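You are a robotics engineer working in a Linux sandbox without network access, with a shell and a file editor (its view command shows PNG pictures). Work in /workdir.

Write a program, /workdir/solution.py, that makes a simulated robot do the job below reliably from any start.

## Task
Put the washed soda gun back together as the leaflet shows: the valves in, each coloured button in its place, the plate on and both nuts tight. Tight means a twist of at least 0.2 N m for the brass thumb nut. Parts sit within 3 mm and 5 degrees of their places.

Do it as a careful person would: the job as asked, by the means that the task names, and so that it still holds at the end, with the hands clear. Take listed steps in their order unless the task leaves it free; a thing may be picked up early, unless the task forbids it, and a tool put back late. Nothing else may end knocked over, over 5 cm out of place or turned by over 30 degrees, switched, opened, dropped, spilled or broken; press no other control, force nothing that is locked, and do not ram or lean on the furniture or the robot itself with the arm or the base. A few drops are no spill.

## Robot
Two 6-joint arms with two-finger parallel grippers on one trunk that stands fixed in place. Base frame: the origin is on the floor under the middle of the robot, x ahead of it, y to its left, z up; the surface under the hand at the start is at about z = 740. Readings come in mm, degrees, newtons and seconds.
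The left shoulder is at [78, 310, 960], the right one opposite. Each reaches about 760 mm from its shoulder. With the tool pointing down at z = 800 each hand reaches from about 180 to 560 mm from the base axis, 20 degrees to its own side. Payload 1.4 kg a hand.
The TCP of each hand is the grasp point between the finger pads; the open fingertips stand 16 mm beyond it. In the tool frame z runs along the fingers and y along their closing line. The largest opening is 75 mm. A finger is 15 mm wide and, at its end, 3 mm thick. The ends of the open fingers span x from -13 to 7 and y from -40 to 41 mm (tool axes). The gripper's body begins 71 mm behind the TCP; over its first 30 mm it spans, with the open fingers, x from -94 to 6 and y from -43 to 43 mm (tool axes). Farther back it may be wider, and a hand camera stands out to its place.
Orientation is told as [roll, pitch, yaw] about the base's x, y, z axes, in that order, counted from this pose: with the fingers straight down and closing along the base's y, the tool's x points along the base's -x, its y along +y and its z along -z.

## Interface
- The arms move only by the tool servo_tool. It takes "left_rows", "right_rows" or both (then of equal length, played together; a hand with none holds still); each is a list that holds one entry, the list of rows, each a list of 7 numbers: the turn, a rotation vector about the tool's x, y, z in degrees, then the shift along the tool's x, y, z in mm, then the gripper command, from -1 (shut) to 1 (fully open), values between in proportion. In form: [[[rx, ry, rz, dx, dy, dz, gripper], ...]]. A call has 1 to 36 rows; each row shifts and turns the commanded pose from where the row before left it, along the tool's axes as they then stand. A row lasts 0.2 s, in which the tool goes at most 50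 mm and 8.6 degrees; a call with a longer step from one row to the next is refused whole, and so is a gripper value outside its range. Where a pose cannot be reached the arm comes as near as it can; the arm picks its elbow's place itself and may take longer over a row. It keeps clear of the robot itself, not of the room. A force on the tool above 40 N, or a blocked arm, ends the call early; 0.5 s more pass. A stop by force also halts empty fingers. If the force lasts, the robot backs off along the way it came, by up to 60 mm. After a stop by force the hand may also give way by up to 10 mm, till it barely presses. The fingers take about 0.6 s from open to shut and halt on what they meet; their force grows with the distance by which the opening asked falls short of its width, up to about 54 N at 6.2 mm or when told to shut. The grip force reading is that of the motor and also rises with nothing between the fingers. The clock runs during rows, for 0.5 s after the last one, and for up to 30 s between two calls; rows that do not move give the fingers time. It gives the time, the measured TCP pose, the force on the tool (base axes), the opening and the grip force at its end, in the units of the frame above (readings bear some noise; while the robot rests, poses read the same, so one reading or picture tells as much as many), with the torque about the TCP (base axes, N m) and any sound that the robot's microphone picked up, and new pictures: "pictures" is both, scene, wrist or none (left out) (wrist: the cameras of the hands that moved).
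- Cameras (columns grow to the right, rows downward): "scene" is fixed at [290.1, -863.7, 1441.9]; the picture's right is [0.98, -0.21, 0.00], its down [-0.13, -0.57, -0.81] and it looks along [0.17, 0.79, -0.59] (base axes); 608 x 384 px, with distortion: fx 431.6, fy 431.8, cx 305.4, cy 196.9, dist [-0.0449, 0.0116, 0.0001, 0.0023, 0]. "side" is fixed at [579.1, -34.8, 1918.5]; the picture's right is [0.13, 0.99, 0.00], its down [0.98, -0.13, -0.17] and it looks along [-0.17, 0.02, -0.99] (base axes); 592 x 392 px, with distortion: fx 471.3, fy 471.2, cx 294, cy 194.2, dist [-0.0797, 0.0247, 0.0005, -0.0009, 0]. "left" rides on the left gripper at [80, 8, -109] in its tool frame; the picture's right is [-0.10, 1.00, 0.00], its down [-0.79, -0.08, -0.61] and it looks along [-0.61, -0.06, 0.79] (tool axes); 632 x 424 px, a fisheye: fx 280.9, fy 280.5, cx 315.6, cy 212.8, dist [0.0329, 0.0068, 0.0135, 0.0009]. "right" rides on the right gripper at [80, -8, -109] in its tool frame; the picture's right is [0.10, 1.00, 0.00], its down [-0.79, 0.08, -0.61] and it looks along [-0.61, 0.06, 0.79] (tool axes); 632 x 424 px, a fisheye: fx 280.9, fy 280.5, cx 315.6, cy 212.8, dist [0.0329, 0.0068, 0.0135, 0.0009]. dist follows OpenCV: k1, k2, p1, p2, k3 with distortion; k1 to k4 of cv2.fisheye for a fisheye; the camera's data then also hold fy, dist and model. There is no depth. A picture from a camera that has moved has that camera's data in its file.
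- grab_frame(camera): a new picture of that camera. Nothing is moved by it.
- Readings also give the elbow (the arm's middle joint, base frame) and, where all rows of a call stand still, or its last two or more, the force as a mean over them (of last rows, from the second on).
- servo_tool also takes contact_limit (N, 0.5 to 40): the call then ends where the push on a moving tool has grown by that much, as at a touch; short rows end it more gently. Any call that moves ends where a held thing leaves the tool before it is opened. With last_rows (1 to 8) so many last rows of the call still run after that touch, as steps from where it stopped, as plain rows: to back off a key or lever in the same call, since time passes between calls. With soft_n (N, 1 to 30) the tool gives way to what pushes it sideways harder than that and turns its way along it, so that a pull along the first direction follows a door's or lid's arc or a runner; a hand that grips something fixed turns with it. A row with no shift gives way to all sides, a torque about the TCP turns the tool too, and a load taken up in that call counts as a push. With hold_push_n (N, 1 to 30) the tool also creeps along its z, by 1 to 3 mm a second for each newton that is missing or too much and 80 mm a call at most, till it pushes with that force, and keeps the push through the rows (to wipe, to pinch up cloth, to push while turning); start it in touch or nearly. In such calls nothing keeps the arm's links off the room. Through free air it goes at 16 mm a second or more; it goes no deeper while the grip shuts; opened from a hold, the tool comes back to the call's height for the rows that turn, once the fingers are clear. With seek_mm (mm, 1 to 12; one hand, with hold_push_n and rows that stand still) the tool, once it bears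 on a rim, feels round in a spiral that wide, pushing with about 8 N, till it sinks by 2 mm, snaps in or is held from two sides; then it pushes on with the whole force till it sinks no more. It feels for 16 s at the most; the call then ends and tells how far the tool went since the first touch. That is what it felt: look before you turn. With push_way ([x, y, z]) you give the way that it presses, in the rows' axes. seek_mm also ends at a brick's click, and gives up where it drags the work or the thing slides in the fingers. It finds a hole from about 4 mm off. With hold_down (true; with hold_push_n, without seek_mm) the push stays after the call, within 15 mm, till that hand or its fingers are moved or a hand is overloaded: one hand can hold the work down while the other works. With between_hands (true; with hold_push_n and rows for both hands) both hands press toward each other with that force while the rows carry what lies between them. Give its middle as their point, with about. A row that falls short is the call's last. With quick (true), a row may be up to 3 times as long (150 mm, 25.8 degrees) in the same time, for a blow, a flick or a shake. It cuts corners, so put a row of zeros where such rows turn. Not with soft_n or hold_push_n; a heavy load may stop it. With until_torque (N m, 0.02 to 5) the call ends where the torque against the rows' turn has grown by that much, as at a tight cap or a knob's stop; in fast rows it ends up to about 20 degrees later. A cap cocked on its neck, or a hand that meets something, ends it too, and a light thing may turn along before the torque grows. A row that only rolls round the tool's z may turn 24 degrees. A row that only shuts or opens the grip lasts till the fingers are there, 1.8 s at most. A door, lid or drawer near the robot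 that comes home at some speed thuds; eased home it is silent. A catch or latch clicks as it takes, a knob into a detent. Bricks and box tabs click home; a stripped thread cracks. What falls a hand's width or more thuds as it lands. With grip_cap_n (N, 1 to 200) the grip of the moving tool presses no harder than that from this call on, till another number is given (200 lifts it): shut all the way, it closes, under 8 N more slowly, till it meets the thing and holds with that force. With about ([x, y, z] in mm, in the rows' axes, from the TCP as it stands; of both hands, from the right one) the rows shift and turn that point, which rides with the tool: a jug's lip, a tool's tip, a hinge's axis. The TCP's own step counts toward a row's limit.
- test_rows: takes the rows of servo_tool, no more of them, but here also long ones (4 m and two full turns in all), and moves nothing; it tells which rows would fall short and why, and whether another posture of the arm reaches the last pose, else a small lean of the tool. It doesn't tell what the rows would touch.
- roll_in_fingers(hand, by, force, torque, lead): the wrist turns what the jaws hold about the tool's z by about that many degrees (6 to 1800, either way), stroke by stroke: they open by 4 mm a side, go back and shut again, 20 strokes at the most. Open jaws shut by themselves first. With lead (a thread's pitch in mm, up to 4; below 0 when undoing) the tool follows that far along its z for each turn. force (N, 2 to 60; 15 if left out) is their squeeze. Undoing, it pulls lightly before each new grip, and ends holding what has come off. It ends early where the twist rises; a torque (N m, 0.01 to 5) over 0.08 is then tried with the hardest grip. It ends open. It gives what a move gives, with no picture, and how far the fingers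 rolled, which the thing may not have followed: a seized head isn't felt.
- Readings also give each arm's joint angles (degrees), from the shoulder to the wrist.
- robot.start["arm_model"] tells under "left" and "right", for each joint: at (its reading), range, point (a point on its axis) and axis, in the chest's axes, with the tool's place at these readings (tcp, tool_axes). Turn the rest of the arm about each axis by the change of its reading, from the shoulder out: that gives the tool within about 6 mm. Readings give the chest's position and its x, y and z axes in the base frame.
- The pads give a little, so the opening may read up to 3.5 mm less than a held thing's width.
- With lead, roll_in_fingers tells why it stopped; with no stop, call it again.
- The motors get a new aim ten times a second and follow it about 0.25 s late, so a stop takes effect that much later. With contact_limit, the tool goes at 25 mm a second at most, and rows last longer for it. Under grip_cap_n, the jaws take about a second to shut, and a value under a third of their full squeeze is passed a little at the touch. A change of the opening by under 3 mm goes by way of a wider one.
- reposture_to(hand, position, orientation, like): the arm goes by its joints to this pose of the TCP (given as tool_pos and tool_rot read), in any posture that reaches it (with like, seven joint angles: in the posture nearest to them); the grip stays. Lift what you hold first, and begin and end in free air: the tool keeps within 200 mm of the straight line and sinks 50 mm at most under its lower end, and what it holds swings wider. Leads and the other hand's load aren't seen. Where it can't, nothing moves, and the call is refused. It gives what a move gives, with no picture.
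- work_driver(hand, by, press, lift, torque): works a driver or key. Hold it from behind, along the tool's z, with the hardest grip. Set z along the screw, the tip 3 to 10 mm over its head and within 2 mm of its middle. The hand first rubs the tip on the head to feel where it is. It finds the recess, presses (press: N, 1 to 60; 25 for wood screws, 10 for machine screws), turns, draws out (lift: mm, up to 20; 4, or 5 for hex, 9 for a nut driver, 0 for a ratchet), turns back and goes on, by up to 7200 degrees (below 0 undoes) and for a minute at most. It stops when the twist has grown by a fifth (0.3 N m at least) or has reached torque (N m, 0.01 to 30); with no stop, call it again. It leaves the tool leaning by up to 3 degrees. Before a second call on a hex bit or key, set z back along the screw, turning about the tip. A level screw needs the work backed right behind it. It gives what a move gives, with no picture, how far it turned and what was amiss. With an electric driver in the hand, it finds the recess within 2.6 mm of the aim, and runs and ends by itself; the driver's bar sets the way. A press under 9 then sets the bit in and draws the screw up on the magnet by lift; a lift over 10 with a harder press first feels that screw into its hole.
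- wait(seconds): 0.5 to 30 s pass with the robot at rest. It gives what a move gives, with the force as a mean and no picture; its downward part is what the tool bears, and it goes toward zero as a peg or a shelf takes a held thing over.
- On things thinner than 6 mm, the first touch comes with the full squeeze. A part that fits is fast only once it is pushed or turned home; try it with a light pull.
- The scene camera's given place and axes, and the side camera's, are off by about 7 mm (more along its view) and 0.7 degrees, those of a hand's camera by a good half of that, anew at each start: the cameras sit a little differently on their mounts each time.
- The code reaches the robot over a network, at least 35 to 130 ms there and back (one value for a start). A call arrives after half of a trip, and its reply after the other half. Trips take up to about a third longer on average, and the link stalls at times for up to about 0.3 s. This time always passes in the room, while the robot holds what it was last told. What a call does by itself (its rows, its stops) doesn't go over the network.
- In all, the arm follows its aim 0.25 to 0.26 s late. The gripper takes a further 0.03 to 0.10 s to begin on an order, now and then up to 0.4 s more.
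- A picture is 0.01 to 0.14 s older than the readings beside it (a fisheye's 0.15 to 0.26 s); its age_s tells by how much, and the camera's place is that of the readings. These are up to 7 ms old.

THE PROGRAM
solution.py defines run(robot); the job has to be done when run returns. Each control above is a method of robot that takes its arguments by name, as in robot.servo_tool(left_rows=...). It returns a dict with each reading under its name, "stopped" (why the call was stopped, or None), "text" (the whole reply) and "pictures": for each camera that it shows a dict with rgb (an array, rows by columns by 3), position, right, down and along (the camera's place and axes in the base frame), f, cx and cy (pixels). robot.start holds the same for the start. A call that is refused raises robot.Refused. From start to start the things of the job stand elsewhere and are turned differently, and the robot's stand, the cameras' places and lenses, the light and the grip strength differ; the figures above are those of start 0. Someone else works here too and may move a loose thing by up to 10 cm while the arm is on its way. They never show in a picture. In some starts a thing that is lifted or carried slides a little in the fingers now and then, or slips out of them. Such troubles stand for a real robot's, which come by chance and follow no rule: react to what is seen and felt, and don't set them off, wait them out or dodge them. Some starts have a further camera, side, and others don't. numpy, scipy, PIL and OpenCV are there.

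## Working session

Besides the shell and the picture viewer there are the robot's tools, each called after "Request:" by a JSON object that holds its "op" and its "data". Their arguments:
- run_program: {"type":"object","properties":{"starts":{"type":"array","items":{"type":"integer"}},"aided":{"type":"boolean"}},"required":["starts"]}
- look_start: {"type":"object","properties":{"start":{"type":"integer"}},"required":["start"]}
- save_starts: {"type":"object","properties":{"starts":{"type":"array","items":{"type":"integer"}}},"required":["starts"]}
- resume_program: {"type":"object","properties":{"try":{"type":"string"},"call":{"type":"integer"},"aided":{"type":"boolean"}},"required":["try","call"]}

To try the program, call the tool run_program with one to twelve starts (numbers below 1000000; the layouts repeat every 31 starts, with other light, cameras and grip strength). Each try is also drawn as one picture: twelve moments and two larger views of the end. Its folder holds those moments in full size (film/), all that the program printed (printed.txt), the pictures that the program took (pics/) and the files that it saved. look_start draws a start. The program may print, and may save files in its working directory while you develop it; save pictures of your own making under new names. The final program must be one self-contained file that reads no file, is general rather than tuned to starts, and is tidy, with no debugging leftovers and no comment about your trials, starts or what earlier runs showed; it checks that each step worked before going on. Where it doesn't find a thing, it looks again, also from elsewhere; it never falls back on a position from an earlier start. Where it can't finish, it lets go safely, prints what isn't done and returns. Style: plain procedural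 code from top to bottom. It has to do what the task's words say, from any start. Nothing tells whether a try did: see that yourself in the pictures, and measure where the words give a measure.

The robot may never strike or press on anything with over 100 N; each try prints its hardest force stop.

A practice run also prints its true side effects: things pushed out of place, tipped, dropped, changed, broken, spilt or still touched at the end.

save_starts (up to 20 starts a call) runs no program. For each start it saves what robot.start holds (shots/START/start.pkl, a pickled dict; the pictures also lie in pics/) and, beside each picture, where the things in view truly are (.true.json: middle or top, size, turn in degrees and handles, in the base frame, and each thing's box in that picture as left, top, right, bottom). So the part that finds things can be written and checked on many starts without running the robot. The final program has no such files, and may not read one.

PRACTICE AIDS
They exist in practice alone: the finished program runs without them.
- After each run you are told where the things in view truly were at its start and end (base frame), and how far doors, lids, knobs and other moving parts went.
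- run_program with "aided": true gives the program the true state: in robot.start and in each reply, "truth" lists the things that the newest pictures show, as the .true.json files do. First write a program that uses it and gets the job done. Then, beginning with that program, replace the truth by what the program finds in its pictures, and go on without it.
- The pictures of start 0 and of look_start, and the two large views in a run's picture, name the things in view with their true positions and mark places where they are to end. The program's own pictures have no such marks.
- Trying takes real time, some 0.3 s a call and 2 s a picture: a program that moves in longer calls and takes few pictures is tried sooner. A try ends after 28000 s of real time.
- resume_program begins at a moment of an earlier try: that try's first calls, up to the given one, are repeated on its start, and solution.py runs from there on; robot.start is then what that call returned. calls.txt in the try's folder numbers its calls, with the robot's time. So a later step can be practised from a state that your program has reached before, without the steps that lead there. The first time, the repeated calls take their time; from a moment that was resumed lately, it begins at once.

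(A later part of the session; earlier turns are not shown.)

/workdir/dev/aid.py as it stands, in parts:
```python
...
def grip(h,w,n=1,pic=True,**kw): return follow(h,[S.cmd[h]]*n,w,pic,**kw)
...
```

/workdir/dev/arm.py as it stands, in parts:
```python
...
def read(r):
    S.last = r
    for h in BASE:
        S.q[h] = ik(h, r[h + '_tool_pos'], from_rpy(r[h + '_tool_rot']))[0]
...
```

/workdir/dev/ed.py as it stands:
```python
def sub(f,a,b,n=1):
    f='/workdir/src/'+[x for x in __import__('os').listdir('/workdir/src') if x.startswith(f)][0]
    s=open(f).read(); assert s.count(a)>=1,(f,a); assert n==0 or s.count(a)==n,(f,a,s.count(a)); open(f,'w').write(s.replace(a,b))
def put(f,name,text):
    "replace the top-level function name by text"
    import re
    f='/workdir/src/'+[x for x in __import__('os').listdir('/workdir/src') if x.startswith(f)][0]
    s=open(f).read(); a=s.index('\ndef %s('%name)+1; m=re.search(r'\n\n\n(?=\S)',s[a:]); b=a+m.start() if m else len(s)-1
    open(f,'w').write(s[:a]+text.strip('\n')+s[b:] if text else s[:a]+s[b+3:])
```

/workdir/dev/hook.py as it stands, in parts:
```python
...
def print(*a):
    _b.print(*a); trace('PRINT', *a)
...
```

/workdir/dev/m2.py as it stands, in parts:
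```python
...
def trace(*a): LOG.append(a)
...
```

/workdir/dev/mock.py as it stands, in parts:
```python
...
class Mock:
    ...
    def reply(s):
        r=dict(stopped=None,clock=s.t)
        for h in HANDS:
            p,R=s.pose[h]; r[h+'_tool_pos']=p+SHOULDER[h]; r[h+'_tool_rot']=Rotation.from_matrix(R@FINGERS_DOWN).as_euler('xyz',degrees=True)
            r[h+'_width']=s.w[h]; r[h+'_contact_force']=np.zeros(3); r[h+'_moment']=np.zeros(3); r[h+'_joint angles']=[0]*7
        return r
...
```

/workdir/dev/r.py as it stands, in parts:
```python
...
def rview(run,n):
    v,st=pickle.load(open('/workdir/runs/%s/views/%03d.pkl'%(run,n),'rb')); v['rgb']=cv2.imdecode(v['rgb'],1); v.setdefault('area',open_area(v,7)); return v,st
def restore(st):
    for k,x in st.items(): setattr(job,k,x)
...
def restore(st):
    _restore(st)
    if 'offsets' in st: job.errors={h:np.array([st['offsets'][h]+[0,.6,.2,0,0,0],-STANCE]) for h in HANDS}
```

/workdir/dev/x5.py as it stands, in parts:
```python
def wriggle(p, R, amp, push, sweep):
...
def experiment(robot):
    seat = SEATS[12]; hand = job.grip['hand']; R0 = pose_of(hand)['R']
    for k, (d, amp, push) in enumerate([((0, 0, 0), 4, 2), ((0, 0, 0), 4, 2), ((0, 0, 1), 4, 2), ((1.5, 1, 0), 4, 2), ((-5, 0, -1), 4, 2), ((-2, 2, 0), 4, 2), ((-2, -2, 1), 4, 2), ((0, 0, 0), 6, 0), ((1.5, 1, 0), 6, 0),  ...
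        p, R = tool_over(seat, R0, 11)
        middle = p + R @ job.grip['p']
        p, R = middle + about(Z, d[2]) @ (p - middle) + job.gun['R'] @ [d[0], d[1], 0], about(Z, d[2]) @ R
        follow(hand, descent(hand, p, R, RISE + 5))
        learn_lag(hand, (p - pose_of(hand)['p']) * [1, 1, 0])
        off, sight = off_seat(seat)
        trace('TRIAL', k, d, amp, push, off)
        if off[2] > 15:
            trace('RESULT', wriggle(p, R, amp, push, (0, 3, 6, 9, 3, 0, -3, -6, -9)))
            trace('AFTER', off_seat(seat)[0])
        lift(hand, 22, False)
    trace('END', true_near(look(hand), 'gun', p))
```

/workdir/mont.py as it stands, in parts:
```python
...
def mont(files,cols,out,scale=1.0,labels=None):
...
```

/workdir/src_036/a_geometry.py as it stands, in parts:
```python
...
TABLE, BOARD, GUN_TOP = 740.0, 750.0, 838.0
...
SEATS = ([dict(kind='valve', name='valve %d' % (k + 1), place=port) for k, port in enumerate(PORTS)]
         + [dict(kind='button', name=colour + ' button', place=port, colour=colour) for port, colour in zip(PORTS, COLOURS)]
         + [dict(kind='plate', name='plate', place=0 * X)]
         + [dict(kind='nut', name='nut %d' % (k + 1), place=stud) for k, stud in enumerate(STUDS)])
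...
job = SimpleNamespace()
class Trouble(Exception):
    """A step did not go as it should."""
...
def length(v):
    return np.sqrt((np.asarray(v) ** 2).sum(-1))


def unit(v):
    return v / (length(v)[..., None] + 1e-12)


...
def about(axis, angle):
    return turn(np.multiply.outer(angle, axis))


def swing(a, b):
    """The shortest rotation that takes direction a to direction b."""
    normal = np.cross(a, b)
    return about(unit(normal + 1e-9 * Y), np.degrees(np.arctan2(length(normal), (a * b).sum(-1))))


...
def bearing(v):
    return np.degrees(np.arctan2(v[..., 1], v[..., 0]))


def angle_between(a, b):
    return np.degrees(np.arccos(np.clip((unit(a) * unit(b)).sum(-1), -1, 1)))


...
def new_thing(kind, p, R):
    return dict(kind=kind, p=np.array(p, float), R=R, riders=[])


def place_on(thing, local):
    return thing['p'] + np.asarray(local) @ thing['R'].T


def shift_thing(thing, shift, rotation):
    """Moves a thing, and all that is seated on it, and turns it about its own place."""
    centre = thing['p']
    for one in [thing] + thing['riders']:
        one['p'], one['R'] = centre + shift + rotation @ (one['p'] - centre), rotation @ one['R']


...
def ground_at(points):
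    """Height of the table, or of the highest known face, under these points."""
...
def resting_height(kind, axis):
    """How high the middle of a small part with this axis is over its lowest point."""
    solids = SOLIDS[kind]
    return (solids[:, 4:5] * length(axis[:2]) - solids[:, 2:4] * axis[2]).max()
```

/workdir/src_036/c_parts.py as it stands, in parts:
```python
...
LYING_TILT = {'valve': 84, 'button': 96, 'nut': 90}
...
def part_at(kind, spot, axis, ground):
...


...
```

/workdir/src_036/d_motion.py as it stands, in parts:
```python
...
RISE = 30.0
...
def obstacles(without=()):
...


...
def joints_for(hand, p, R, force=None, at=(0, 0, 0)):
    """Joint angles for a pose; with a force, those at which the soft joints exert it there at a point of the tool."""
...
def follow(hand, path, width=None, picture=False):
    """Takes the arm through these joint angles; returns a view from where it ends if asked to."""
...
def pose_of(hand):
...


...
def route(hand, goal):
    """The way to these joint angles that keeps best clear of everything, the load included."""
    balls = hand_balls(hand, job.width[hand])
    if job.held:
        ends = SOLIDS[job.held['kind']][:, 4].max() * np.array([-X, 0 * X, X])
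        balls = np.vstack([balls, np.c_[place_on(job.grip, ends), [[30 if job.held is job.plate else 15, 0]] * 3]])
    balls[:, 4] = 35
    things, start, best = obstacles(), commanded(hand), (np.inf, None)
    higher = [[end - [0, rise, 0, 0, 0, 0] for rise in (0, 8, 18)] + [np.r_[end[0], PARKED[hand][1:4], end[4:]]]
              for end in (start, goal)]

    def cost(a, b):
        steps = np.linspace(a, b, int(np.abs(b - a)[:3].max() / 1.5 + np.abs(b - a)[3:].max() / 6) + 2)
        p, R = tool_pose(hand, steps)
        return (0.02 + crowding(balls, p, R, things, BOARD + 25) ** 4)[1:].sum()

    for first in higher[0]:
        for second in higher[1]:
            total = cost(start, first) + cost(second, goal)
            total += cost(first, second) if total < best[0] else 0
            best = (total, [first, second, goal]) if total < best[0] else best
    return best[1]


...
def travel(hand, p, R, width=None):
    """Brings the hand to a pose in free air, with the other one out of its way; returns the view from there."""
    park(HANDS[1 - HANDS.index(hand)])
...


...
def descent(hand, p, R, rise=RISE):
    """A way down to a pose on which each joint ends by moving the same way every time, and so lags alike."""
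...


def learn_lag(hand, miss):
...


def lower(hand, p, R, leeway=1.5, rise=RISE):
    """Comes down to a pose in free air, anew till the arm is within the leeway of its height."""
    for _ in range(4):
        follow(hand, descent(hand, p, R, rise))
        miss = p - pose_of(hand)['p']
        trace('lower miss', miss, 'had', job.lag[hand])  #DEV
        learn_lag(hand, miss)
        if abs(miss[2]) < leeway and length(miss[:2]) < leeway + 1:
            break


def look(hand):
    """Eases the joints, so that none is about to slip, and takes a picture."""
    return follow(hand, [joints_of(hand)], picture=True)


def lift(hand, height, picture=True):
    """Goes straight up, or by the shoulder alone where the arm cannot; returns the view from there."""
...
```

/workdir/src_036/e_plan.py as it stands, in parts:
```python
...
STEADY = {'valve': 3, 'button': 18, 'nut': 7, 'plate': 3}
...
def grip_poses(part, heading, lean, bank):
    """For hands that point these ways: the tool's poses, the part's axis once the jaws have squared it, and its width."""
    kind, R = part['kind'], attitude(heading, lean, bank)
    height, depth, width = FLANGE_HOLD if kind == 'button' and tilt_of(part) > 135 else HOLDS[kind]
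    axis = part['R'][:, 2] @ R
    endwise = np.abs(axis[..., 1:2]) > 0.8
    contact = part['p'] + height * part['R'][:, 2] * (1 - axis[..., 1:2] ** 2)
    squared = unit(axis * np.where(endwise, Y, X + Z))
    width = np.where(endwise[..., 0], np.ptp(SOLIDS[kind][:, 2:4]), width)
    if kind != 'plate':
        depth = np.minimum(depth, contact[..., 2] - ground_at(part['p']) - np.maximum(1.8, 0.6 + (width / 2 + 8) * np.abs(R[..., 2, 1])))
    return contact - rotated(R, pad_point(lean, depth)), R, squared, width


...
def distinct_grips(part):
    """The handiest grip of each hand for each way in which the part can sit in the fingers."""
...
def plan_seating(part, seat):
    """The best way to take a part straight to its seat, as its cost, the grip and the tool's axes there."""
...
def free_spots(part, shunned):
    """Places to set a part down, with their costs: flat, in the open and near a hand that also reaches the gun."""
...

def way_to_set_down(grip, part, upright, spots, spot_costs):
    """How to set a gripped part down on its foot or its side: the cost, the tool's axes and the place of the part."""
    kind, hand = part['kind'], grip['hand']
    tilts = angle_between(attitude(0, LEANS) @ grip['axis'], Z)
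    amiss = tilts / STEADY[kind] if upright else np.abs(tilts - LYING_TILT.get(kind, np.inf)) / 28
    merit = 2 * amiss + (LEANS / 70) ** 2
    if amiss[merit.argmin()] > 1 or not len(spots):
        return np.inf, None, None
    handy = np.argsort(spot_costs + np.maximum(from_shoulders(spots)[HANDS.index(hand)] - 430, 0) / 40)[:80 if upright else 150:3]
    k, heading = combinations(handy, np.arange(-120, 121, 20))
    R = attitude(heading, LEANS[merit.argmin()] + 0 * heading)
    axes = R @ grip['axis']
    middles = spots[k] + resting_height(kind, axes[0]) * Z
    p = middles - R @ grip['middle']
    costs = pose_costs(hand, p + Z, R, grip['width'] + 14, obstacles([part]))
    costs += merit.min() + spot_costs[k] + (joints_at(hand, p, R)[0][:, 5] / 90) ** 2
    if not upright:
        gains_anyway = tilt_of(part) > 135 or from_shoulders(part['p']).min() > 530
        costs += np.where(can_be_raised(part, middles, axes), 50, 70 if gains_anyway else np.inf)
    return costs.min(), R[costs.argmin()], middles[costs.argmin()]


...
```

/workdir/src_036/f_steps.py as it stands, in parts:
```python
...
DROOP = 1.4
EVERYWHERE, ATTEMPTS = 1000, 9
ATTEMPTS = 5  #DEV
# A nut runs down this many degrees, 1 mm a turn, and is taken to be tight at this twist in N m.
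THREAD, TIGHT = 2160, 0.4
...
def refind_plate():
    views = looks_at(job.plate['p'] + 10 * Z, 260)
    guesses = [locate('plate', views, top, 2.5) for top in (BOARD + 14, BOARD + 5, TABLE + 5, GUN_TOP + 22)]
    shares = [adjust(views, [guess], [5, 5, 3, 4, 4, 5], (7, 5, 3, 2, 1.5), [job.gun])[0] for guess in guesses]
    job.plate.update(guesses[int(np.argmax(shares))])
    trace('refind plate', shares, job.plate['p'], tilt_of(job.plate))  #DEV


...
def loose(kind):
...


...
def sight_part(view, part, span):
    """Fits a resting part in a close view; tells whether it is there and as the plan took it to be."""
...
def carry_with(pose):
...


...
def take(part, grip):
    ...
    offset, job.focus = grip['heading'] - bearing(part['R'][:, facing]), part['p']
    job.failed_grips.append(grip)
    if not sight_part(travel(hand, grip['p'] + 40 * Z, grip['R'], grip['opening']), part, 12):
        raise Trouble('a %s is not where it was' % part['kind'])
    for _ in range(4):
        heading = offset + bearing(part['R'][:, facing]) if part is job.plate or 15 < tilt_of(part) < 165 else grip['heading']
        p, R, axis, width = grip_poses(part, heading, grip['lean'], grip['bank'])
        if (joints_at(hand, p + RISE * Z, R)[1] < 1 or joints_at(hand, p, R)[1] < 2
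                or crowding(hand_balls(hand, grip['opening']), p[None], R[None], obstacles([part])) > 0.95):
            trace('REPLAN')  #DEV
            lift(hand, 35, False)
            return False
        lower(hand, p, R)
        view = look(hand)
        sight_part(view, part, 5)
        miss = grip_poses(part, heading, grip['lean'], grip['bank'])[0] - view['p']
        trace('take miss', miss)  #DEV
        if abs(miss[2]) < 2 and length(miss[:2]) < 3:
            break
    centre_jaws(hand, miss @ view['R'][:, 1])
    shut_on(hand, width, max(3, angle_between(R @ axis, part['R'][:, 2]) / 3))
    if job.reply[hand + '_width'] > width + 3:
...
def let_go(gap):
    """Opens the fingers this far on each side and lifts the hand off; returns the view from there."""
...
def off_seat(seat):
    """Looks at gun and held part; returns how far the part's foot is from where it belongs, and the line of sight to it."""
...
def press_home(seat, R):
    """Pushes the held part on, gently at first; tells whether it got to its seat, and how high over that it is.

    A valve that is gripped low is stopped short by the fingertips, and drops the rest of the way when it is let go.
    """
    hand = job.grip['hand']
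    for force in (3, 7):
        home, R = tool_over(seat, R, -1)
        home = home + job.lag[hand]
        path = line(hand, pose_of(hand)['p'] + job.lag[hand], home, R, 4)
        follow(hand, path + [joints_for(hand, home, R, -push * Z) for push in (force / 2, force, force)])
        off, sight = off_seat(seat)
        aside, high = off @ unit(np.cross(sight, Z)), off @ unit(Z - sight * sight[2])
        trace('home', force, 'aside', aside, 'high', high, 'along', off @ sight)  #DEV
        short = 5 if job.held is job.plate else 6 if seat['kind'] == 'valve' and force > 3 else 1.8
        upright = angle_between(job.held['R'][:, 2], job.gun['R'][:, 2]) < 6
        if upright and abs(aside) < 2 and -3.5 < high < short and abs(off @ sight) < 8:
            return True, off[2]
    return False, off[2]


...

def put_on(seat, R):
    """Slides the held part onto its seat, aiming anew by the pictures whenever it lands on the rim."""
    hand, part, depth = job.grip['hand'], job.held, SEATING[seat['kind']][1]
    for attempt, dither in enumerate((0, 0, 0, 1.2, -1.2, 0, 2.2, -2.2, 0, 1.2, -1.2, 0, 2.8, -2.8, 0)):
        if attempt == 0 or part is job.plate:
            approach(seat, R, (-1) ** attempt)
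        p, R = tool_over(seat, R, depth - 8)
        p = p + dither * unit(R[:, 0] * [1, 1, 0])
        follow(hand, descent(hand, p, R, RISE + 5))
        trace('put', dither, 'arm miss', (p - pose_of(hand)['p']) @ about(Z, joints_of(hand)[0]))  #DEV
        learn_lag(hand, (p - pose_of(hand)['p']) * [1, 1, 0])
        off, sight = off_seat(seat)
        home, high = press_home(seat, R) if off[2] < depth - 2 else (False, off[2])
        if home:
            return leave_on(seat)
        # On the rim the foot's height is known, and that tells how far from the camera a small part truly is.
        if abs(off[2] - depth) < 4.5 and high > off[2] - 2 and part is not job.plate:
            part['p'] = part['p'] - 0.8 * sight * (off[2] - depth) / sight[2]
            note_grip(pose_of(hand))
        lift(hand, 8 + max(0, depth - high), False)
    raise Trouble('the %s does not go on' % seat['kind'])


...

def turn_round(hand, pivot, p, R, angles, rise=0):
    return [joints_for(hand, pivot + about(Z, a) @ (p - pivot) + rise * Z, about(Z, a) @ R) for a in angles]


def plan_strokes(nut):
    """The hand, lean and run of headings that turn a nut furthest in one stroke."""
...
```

View /workdir/v/a.png

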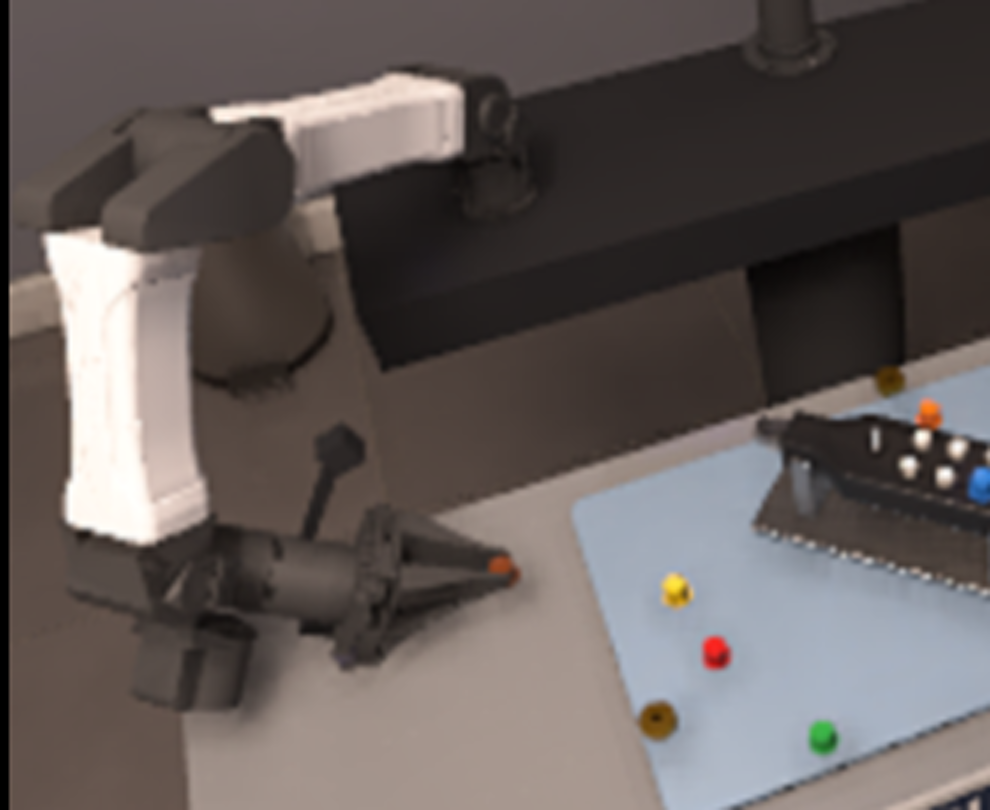

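```bash
cd /workdir/dev; python - <<'EOF'
from r import *
ims=[cv2.imread(f) for f in ('/workdir/runs/036_start101/film/04_307s.png','/workdir/runs/036_start101/film/07_962s.png')]
ims=[cv2.resize(i,(632,424)) for i in ims]
for n in (118,132):
    v,st=rview('036_start101',n); ims.append(v['rgb'][...,::-1].copy())
    print([(t['name'][:8],t['centre']) for t in v['truth'] if t['centre'][1]<-300])
mont(ims,2,'/workdir/v/a.png')
EOF
grep -v ' spot ' ../runs/036_start101/log.txt | awk -F/ '($1>=590 && $1<=625)' | grep -v view | cut -c1-200; grep -n "^25[1-7] " ../runs/036_start101/calls.txt; grep -n "def joints_at" -A16 ../src/a_geometry.py
```

```text
[('brown gu', [377.0, -388.0, 749.0]), ('brass th', [548.0, -311.0, 761.0])]
[('brown gu', [370.0, -380.0, 749.0]), ('brass th', [548.0, -311.0, 761.0])]
591/109   . 230 r 9 [272.7  30.3 766. ] off [0.5 1.7 3.1] F [0.3, -1.7, 3.0] Mz -0.02 w 32.8 
591/109 lower miss [-0.39  1.07  0.24] had [0.28 1.96 1.58]
592/109   . 231 r 3 [272.1  29.9 764.9] off [-0.6 -0.4 -1.1] F [-0.8, 0.3, 0.0] Mz 0.0 w 32.8 
592/110 sight button [278.57  41.82 748.32] moved [2.17 2.99 0.4 ] tilt 179.82 0.2 reverse 0.1 ('brown ', [282.0, 36.0, 748.0], 'tilt', 180, 'yaw', -71.0)
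592/110 take miss [0.19 1.48 1.33]
593/110   . 232 r 1 [271.7  30.1 765. ] off [-0.3 -0.6 -0.9] F [0.0, 0.5, -0.5] Mz 0.02 w 32.8 
595/110   . 233 r 2 [272.1  30.7 765.2] off [ 0.1  0.  -0.8] F [-0.2, -0.8, 0.3] Mz 0.03 w 19.6 
597/110   . 234 r 7 [271.8  31.8 800.3] off [-2.1 -1.4 -6.1] F [0.3, 0.0, -1.3] Mz 0.03 w 19.6 
597/110 held scores 0.23 0.29 1.32 10.0
597/110 held [ 6.15  0.4  17.5 ] axis [0.75 0.   0.66] moved [-1.11  0.4  -0.68] 0 at [275.89  40.23 784.27] ('brown ', [282.0, 37.0, 783.0], 'tilt', 179, 'yaw', -71.0)
597/110 set down 52.85 [ 380.   -380.    749.67] 96.27
606/111   . 235 r 35 [ 378.  -396.   808.3] off [ 1.  -1.3  2.8] F [0.0, -0.1, 0.5] Mz 0.02 w 19.6 
608/111   . 236 r 9 [ 375.3 -391.1  769.1] off [2.2 0.4 3.7] F [0.1, 0.2, 1.3] Mz -0.01 w 19.6 
608/111 lower miss [ 1.66 -3.64 -0.57] had [0.15 2.33 1.67]
610/111   . 237 r 9 [ 374.9 -391.5  768.5] off [1.2 1.3 3.3] F [-1.1, 1.0, 1.1] Mz 0.0 w 19.6 
610/111 lower miss [ 2.05 -3.26  0.03] had [0.73 1.06 1.46]
613/111   . 238 r 9 [ 376.  -394.4  767.6] off [ 1.5 -0.4  2.4] F [-0.7, 0.8, 1.6] Mz -0.02 w 19.6 
613/111 lower miss [ 1.03 -0.38  0.93] had [ 1.45 -0.08  1.48]
616/111   . 239 r 12 [ 377.  -396.3  757.9] off [0.4 1.4 5.4] F [-0.8, 1.8, 2.4] Mz 0.03 w 19.6 
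617/111   . 240 r 2 [ 379.2 -396.5  758.1] off [ 2.2 -0.2  0.2] F [0.8, -0.4, 0.4] Mz -0.01 w 34.7 
619/111   . 241 r 7 [ 379.  -395.9  793.9] off [-0.8  1.  -4.6] F [1.3, -0.3, -1.2] Mz 0.01 w 34.7 
619/111 sight button [ 375.43 -380.94  749.57] moved [-4.46  0.66 -0.14] tilt 97.16 0.53 reverse 0.42 ('brown ', [383.0, -380.0, 749.0], 'tilt', 98, 'yaw', 165.0)
619/112 RELAY button [ 375.43 -380.94  749.57] 97.16 right 268.18 40.0 0 2.05
624/112   . 242 r 17 [ 375.1 -370.7  803.2] off [-1.1  1.1  2.1] F [0.6, -0.7, 0.5] Mz 0.02 w 34.7 
624/112 sight button [ 376.94 -380.82  748.38] moved [ 1.51  0.12 -1.19] tilt 95.74 0.74 reverse 0.29 ('brown ', [383.0, -380.0, 749.0], 'tilt', 98, 'yaw', 165.0)
251:251 645.5 s servo_tool
252:252 648.2 s servo_tool
253:253 650.6 s servo_tool
254:254 653.1 s servo_tool
255:255 655.6 s servo_tool
256:256 658.6 s servo_tool
257:257 659.9 s servo_tool
170:def joints_at(hand, p, R):
171-    place, axes = shoulder_of(hand)
172-    return arm_joints((p - place) @ axes, axes.T @ R)
173-
174-
175-def read_joints(reply, hand):
176-    roll, pitch, yaw = reply[hand + '_tool_rot']
177-    R = about(Z, yaw) @ about(Y, pitch) @ about(X, roll) @ FINGERS_DOWN
178-    return arm_joints(reply[hand + '_tool_pos'] - SHOULDER[hand], R)[0]
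179-
180-
181-def joint_errors(hand, joints):
182-    """By how much the joints truly stand beyond what the motors read."""
183-    slopes = np.concatenate([np.cumsum(joints[..., 1:4], -1) - [0, FOREARM_BEND, 0], joints[..., 4:5]], -1)
184-    return job.errors[hand][0] + np.sin(np.radians(slopes)) @ SAG
185-
186-
```

View /workdir/v/a.png

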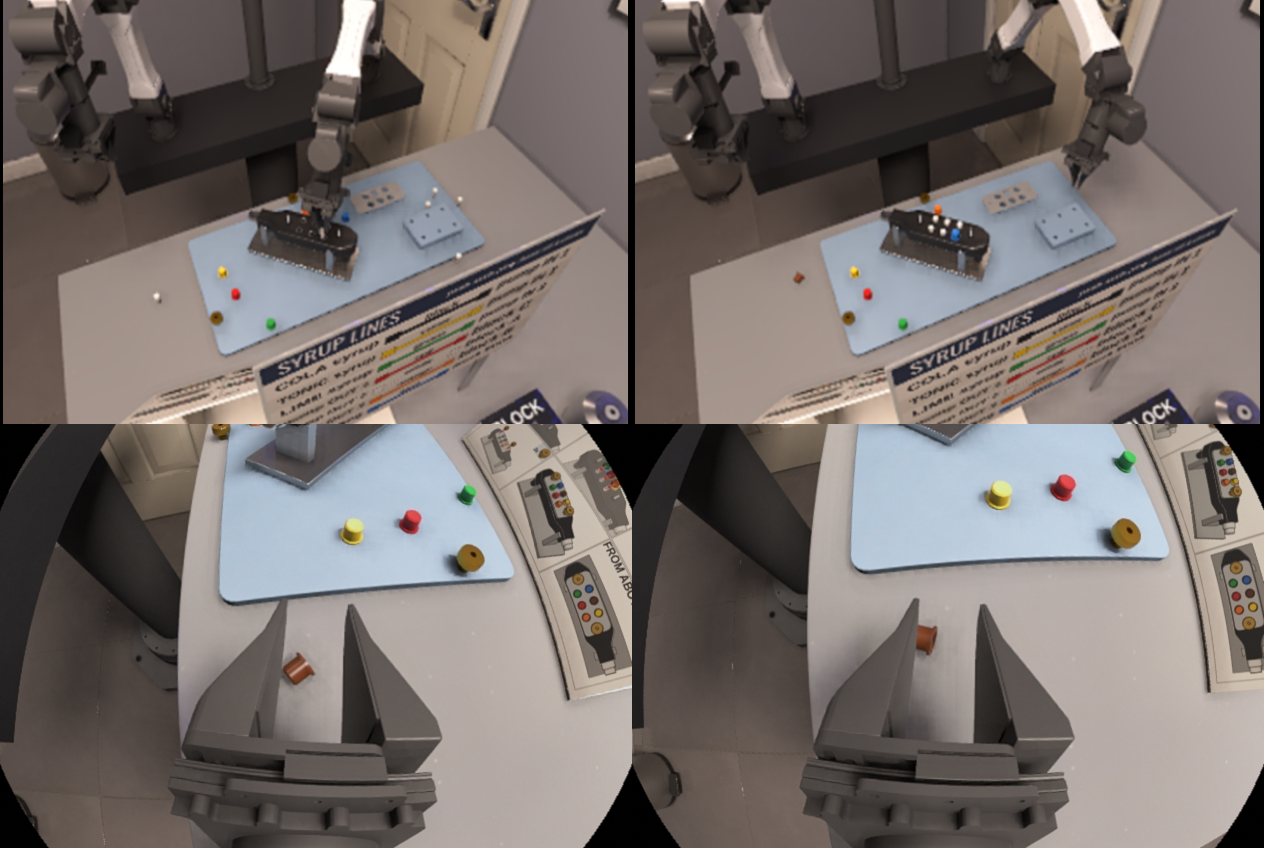

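```bash
cd /workdir; grep -v ' spot ' runs/035_start61/log.txt | awk '/FIT plate/{f=1} /STEP nut/{f=0} f' | grep 'home\| put \|off seat' | head -8 | cut -c1-160; grep -n "def combinations" -A4 src/a_geometry.py; cd dev; cat > e12.py <<'EOF'
from ed import *
put('d','lower','''
def lower(hand, p, R, leeway=1.5, rise=RISE):
    """Comes down to a pose, anew till the arm is within the leeway of its height; tells whether the way was free."""
    for _ in range(4):
        follow(hand, descent(hand, p, R, rise))
        miss = p - pose_of(hand)['p']
        trace('lower miss', miss, 'had', job.lag[hand])  #DEV
        if miss[2] < -6 and job.reply[hand + '_contact_force'][2] > 4:
            trace('BLOCKED')  #DEV
            return False
        learn_lag(hand, miss)
        if abs(miss[2]) < leeway and length(miss[:2]) < leeway + 1:
            break
    return True
''')
sub('f','''obstacles([part])) > 0.95):
            trace('REPLAN')  #DEV
            lift(hand, 35, False)
            return False
        lower(hand, p, R)
''','''obstacles([part])) > 0.95
                or not lower(hand, p, R)):
            trace('REPLAN')  #DEV
            lift(hand, 35, False)
            return False
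''')
put('f','set_down','''
def set_down(shunned=(), back=False):
    """Sets the held part down on a free spot, upright if it can be, or else back where it was taken from."""
    part, hand = job.held, job.grip['hand']
    grip, (spots, costs) = dict(job.grip, axis=job.grip['R'][:, 2], middle=job.grip['p']), free_spots(part, shunned)
    for attempt in range(4):
        cost, R, place = min((way_to_set_down(grip, part, upright, spots, costs) for upright in (True, False)), key=lambda way: way[0])
        R, place = job.grip['origin'] if back or attempt == 3 or cost == np.inf else (R, place)
        trace('set down', cost, place, angle_between(R @ grip['axis'], Z))  #DEV
        travel(hand, place - R @ job.grip['p'] + 45 * Z, R)
        axis = R @ job.grip['R'][:, 2]
        if angle_between(axis, Z) < STEADY[part['kind']] + 3:
            R, axis = swing(axis, Z) @ R, Z
        p = np.r_[place[:2], ground_at(place) + resting_height(part['kind'], axis)] - R @ job.grip['p']
        if lower(hand, p + 8 * Z, R, 2.5) or attempt == 3:
            break
        lift(hand, 35, False)
        costs, back = costs + 10 * (length((spots - place)[:, :2]) < 70), False
    follow(hand, descent(hand, p - 2 * Z, R) + [joints_for(hand, p + job.lag[hand] - 2 * Z, R, -push * Z) for push in (1, 2.5, 2.5)])
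    carry_with(pose_of(hand))
    if part is not job.plate:
        rests = Z if angle_between(axis, Z) < 25 else about(Z, bearing(axis)) @ about(Y, LYING_TILT[part['kind']]) @ Z
        part.update(part_at(part['kind'], part['p'], rests, ground_at(place)))
    job.loose.append(part)
    if not sight_part(let_go(7), part, 12):
        raise Trouble('a %s has not stayed as it was set down' % part['kind'])
''')
sub('f','''    if job.held:
        set_down()
''','''    if job.held:
        set_down(back=job.held is job.plate)
''')
sub('e','''    if kind != 'plate':
        depth = np.minimum(depth, contact[..., 2] - ground_at(part['p']) - np.maximum(1.8, 0.6 + (width / 2 + 8) * np.abs(R[..., 2, 1])))
''','''    ground = ground_at(place_on(part, np.array([Y, -Y]) * 32 * (kind == 'plate')) + 3 * Z).max()
    depth = np.minimum(depth, contact[..., 2] - ground - np.maximum(1.8, 0.6 + (width / 2 + 8) * np.abs(R[..., 2, 1])))
''')
sub('f','''def put_on(seat, R):''','''def wriggle(seat, p, R):
    """Twists the plate to and fro on the studs' tops while the hand sweeps along it; once it sinks, the gun is right under it."""
    hand, middle = job.grip['hand'], p + R @ job.grip['p']
    height = pose_of(hand)['p'][2]
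    for along in (0, 3, 6, 9, 3, 0, -3, -6, -9):
        shift = along * unit(R[:, 0] * [1, 1, 0]) + job.lag[hand]
        for angle in (5, -5):
            follow(hand, turn_round(hand, middle + shift, p + shift, R, (0, angle / 2, angle), -5))
        trace('wriggle', along, pose_of(hand)['p'][2] - height)  #DEV
        if pose_of(hand)['p'][2] < height - 4.5:
            follow(hand, turn_round(hand, middle + shift, p + shift, R, (0, 0)))
            shift_thing(job.gun, off_seat(seat)[0] * [1, 1, 0], np.eye(3))
            return


def put_on(seat, R):''')
sub('f','''    for attempt, dither in enumerate((0, 0, 0, 1.2, -1.2, 0, 2.2, -2.2, 0, 1.2, -1.2, 0, 2.8, -2.8, 0)):
''','''    dithers = (0, 0, 2.2, -2.2, 1.2, -1.2) if part is job.plate else (0, 0, 0, 1.2, -1.2, 0, 2.2, -2.2, 0, 1.2, -1.2, 0, 2.8, -2.8, 0)
    for attempt, dither in enumerate(dithers):
''')
sub('f','''        off, sight = off_seat(seat)
        home, high = press_home''','''        off, sight = off_seat(seat)
        if part is job.plate and off[2] > depth - 3.5:
            wriggle(seat, p, R)
            off, sight = off_seat(seat)
        home, high = press_home''')
EOF
python e12.py; cat ed.py; grep -n "def from_solids" -A6 ../src/a_geometry.py
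```

```text
782/106 off seat [-6.7   1.46] over entry 7.02 tilt 0.91 yaw -179.9
785/106 put 0 arm miss [ 0.47 -0.53 -0.64]
787/106 off seat [-4.31  1.5 ] over entry -7.11 tilt 0.51 yaw -179.89
790/107 off seat [-1.11  2.53] over entry -18.3 tilt 0.55 yaw -179.78
790/107 home 3 aside -2.62 high 0.95 along 0.08
793/107 off seat [-0.72  1.97] over entry -18.36 tilt 0.71 yaw -179.97
793/107 home 7 aside -2.02 high 0.71 along -0.13
802/108 off seat [-6.62  0.93] over entry 7.24 tilt 1.0 yaw -179.97
113:def combinations(*ranges):
114-    return [values.ravel() for values in np.meshgrid(*ranges, indexing='ij')]
115-
116-
117-def bearing(v):
def sub(f,a,b,n=1):
    f='/workdir/src/'+[x for x in __import__('os').listdir('/workdir/src') if x.startswith(f)][0]
    s=open(f).read(); assert s.count(a)>=1,(f,a); assert n==0 or s.count(a)==n,(f,a,s.count(a)); open(f,'w').write(s.replace(a,b))
def put(f,name,text):
    "replace the top-level function name by text"
    import re
    f='/workdir/src/'+[x for x in __import__('os').listdir('/workdir/src') if x.startswith(f)][0]
    s=open(f).read(); a=s.index('\ndef %s('%name)+1; m=re.search(r'\n\n\n(?=\S)',s[a:]); b=a+m.start() if m else len(s)-1
    open(f,'w').write(s[:a]+text.strip('\n')+s[b:] if text else s[:a]+s[b+3:])
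210:def from_solids(thing, points):
211-    solids = SOLIDS[thing['kind']]
212-    middles = np.c_[solids[:, :2], solids[:, 2:4].mean(1)]
213-    return solids, ((points - thing['p']) @ thing['R'])[..., None, :] - middles
214-
215-
216-def distance_to(thing, points):
```

```bash
cd /workdir/dev; cat > e13.py <<'EOF'
from ed import *
sub('f','''        short = 5 if job.held is job.plate else 6 if seat['kind'] == 'valve' and force > 3 else 1.8
''','''        wide, short = (5, 5) if job.held is job.plate else (2, 6 if seat['kind'] == 'valve' and force > 3 else 1.8)
''')
sub('f','abs(aside) < 2 and','abs(aside) < wide and')
t='''def turn_round(hand, pivot, p, R, angles, rise=0):
    return [joints_for(hand, pivot + about(Z, a) @ (p - pivot) + rise * Z, about(Z, a) @ R) for a in angles]


'''
sub('f',t,'')
sub('f','def wriggle(',t+'def wriggle(')
sub('f','''    job.plate.update(guesses[int(np.argmax(shares))])
''','''    job.plate.update(guesses[int(np.argmax(shares))])
    job.plate['p'] = np.maximum(job.plate['p'], [-np.inf, -np.inf, TABLE + 2.5])
''')
EOF
python e13.py; cat > g5.py <<'EOF'
from r import *
def trace(*a): print(*a)
import h
for run,n in (('036_start105',209),('036_start105',145),('036_start101',150)):
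    v,st=rview(run,n); restore(st); job.stand=new_thing('stand',900*Z,np.eye(3)); job.failed_grips=[]
    for r in job.gun['riders']: r['seat']=next(s for s in SEATS if s['name']==r['seat']['name'])
    job.plate['p'][2]=max(job.plate['p'][2],742.5)
    c,g,R=plan_seating(job.plate,SEATS[12]); print(job.plate['p'],c,g and (g['hand'],g['lean'],g['p'],place_on(g,np.array([[6.6,0,16.5],[-3.5,0,16.5]]))[:,2]))
    for p in job.loose[:4]:
        if p is not job.plate: print(p['kind'],p['p'],len(distinct_grips(p)), distinct_grips(p)[0]['p'] if distinct_grips(p) else '')
EOF
python g5.py; cd ..; rm -rf src_038; cp -r src src_038; sed -i 's/^ATTEMPTS = 5  #DEV$//' src/f_steps.py; python - <<'EOF'
s=open('/workdir/src/f_steps.py').read().replace("EVERYWHERE, ATTEMPTS = 1000, 9\n\n","EVERYWHERE, ATTEMPTS = 1000, 9\n"); open('/workdir/src/f_steps.py','w').write(s)
EOF
sed -n 10,16p src/f_steps.py; cp src/f_steps.py src_038/; ./build.sh
```

```text
[401.72 441.2  742.5 ] 1.0734357638251868 ('left', np.float64(15.0), array([400.44, 440.71, 759.45]), array([741.8 , 744.41]))
nut [ 388.37 -373.14  750.92] 19 [ 387.98 -373.05  767.31]
nut [ 277.25 -240.61  761.21] 27 [ 274.7  -232.55  775.87]
[348.37 151.7  761.95] 1.5138089817903895 ('left', np.float64(15.0), array([348.38, 153.08, 775.6 ]), array([757.95, 760.56]))
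nut [ 388.37 -373.14  750.92] 19 [ 387.98 -373.05  767.31]
nut [ 277.25 -240.61  761.21] 27 [ 274.7  -232.55  775.87]
[392.27 154.49 761.97] 2.9887082548032557 ('right', np.float64(30.0), array([392.27, 150.14, 775.56]), array([757.97, 763.02]))
button [ 593.59 -212.3   758.39] 14 [ 588.29 -213.18  773.7 ]
nut [301.85 -42.88 751.  ] 23 [299.84 -41.65 767.76]
nut [ 542.35 -312.25  760.82] 19 [ 536.98 -312.39  777.12]
# Down at their work the arms hang this much lower than the views from above make out.
DROOP = 1.4
EVERYWHERE, ATTEMPTS = 1000, 9
# A nut runs down this many degrees, 1 mm a turn, and is taken to be tight at this twist in N m.
THREAD, TIGHT = 2160, 0.4


2136 solution.py
```

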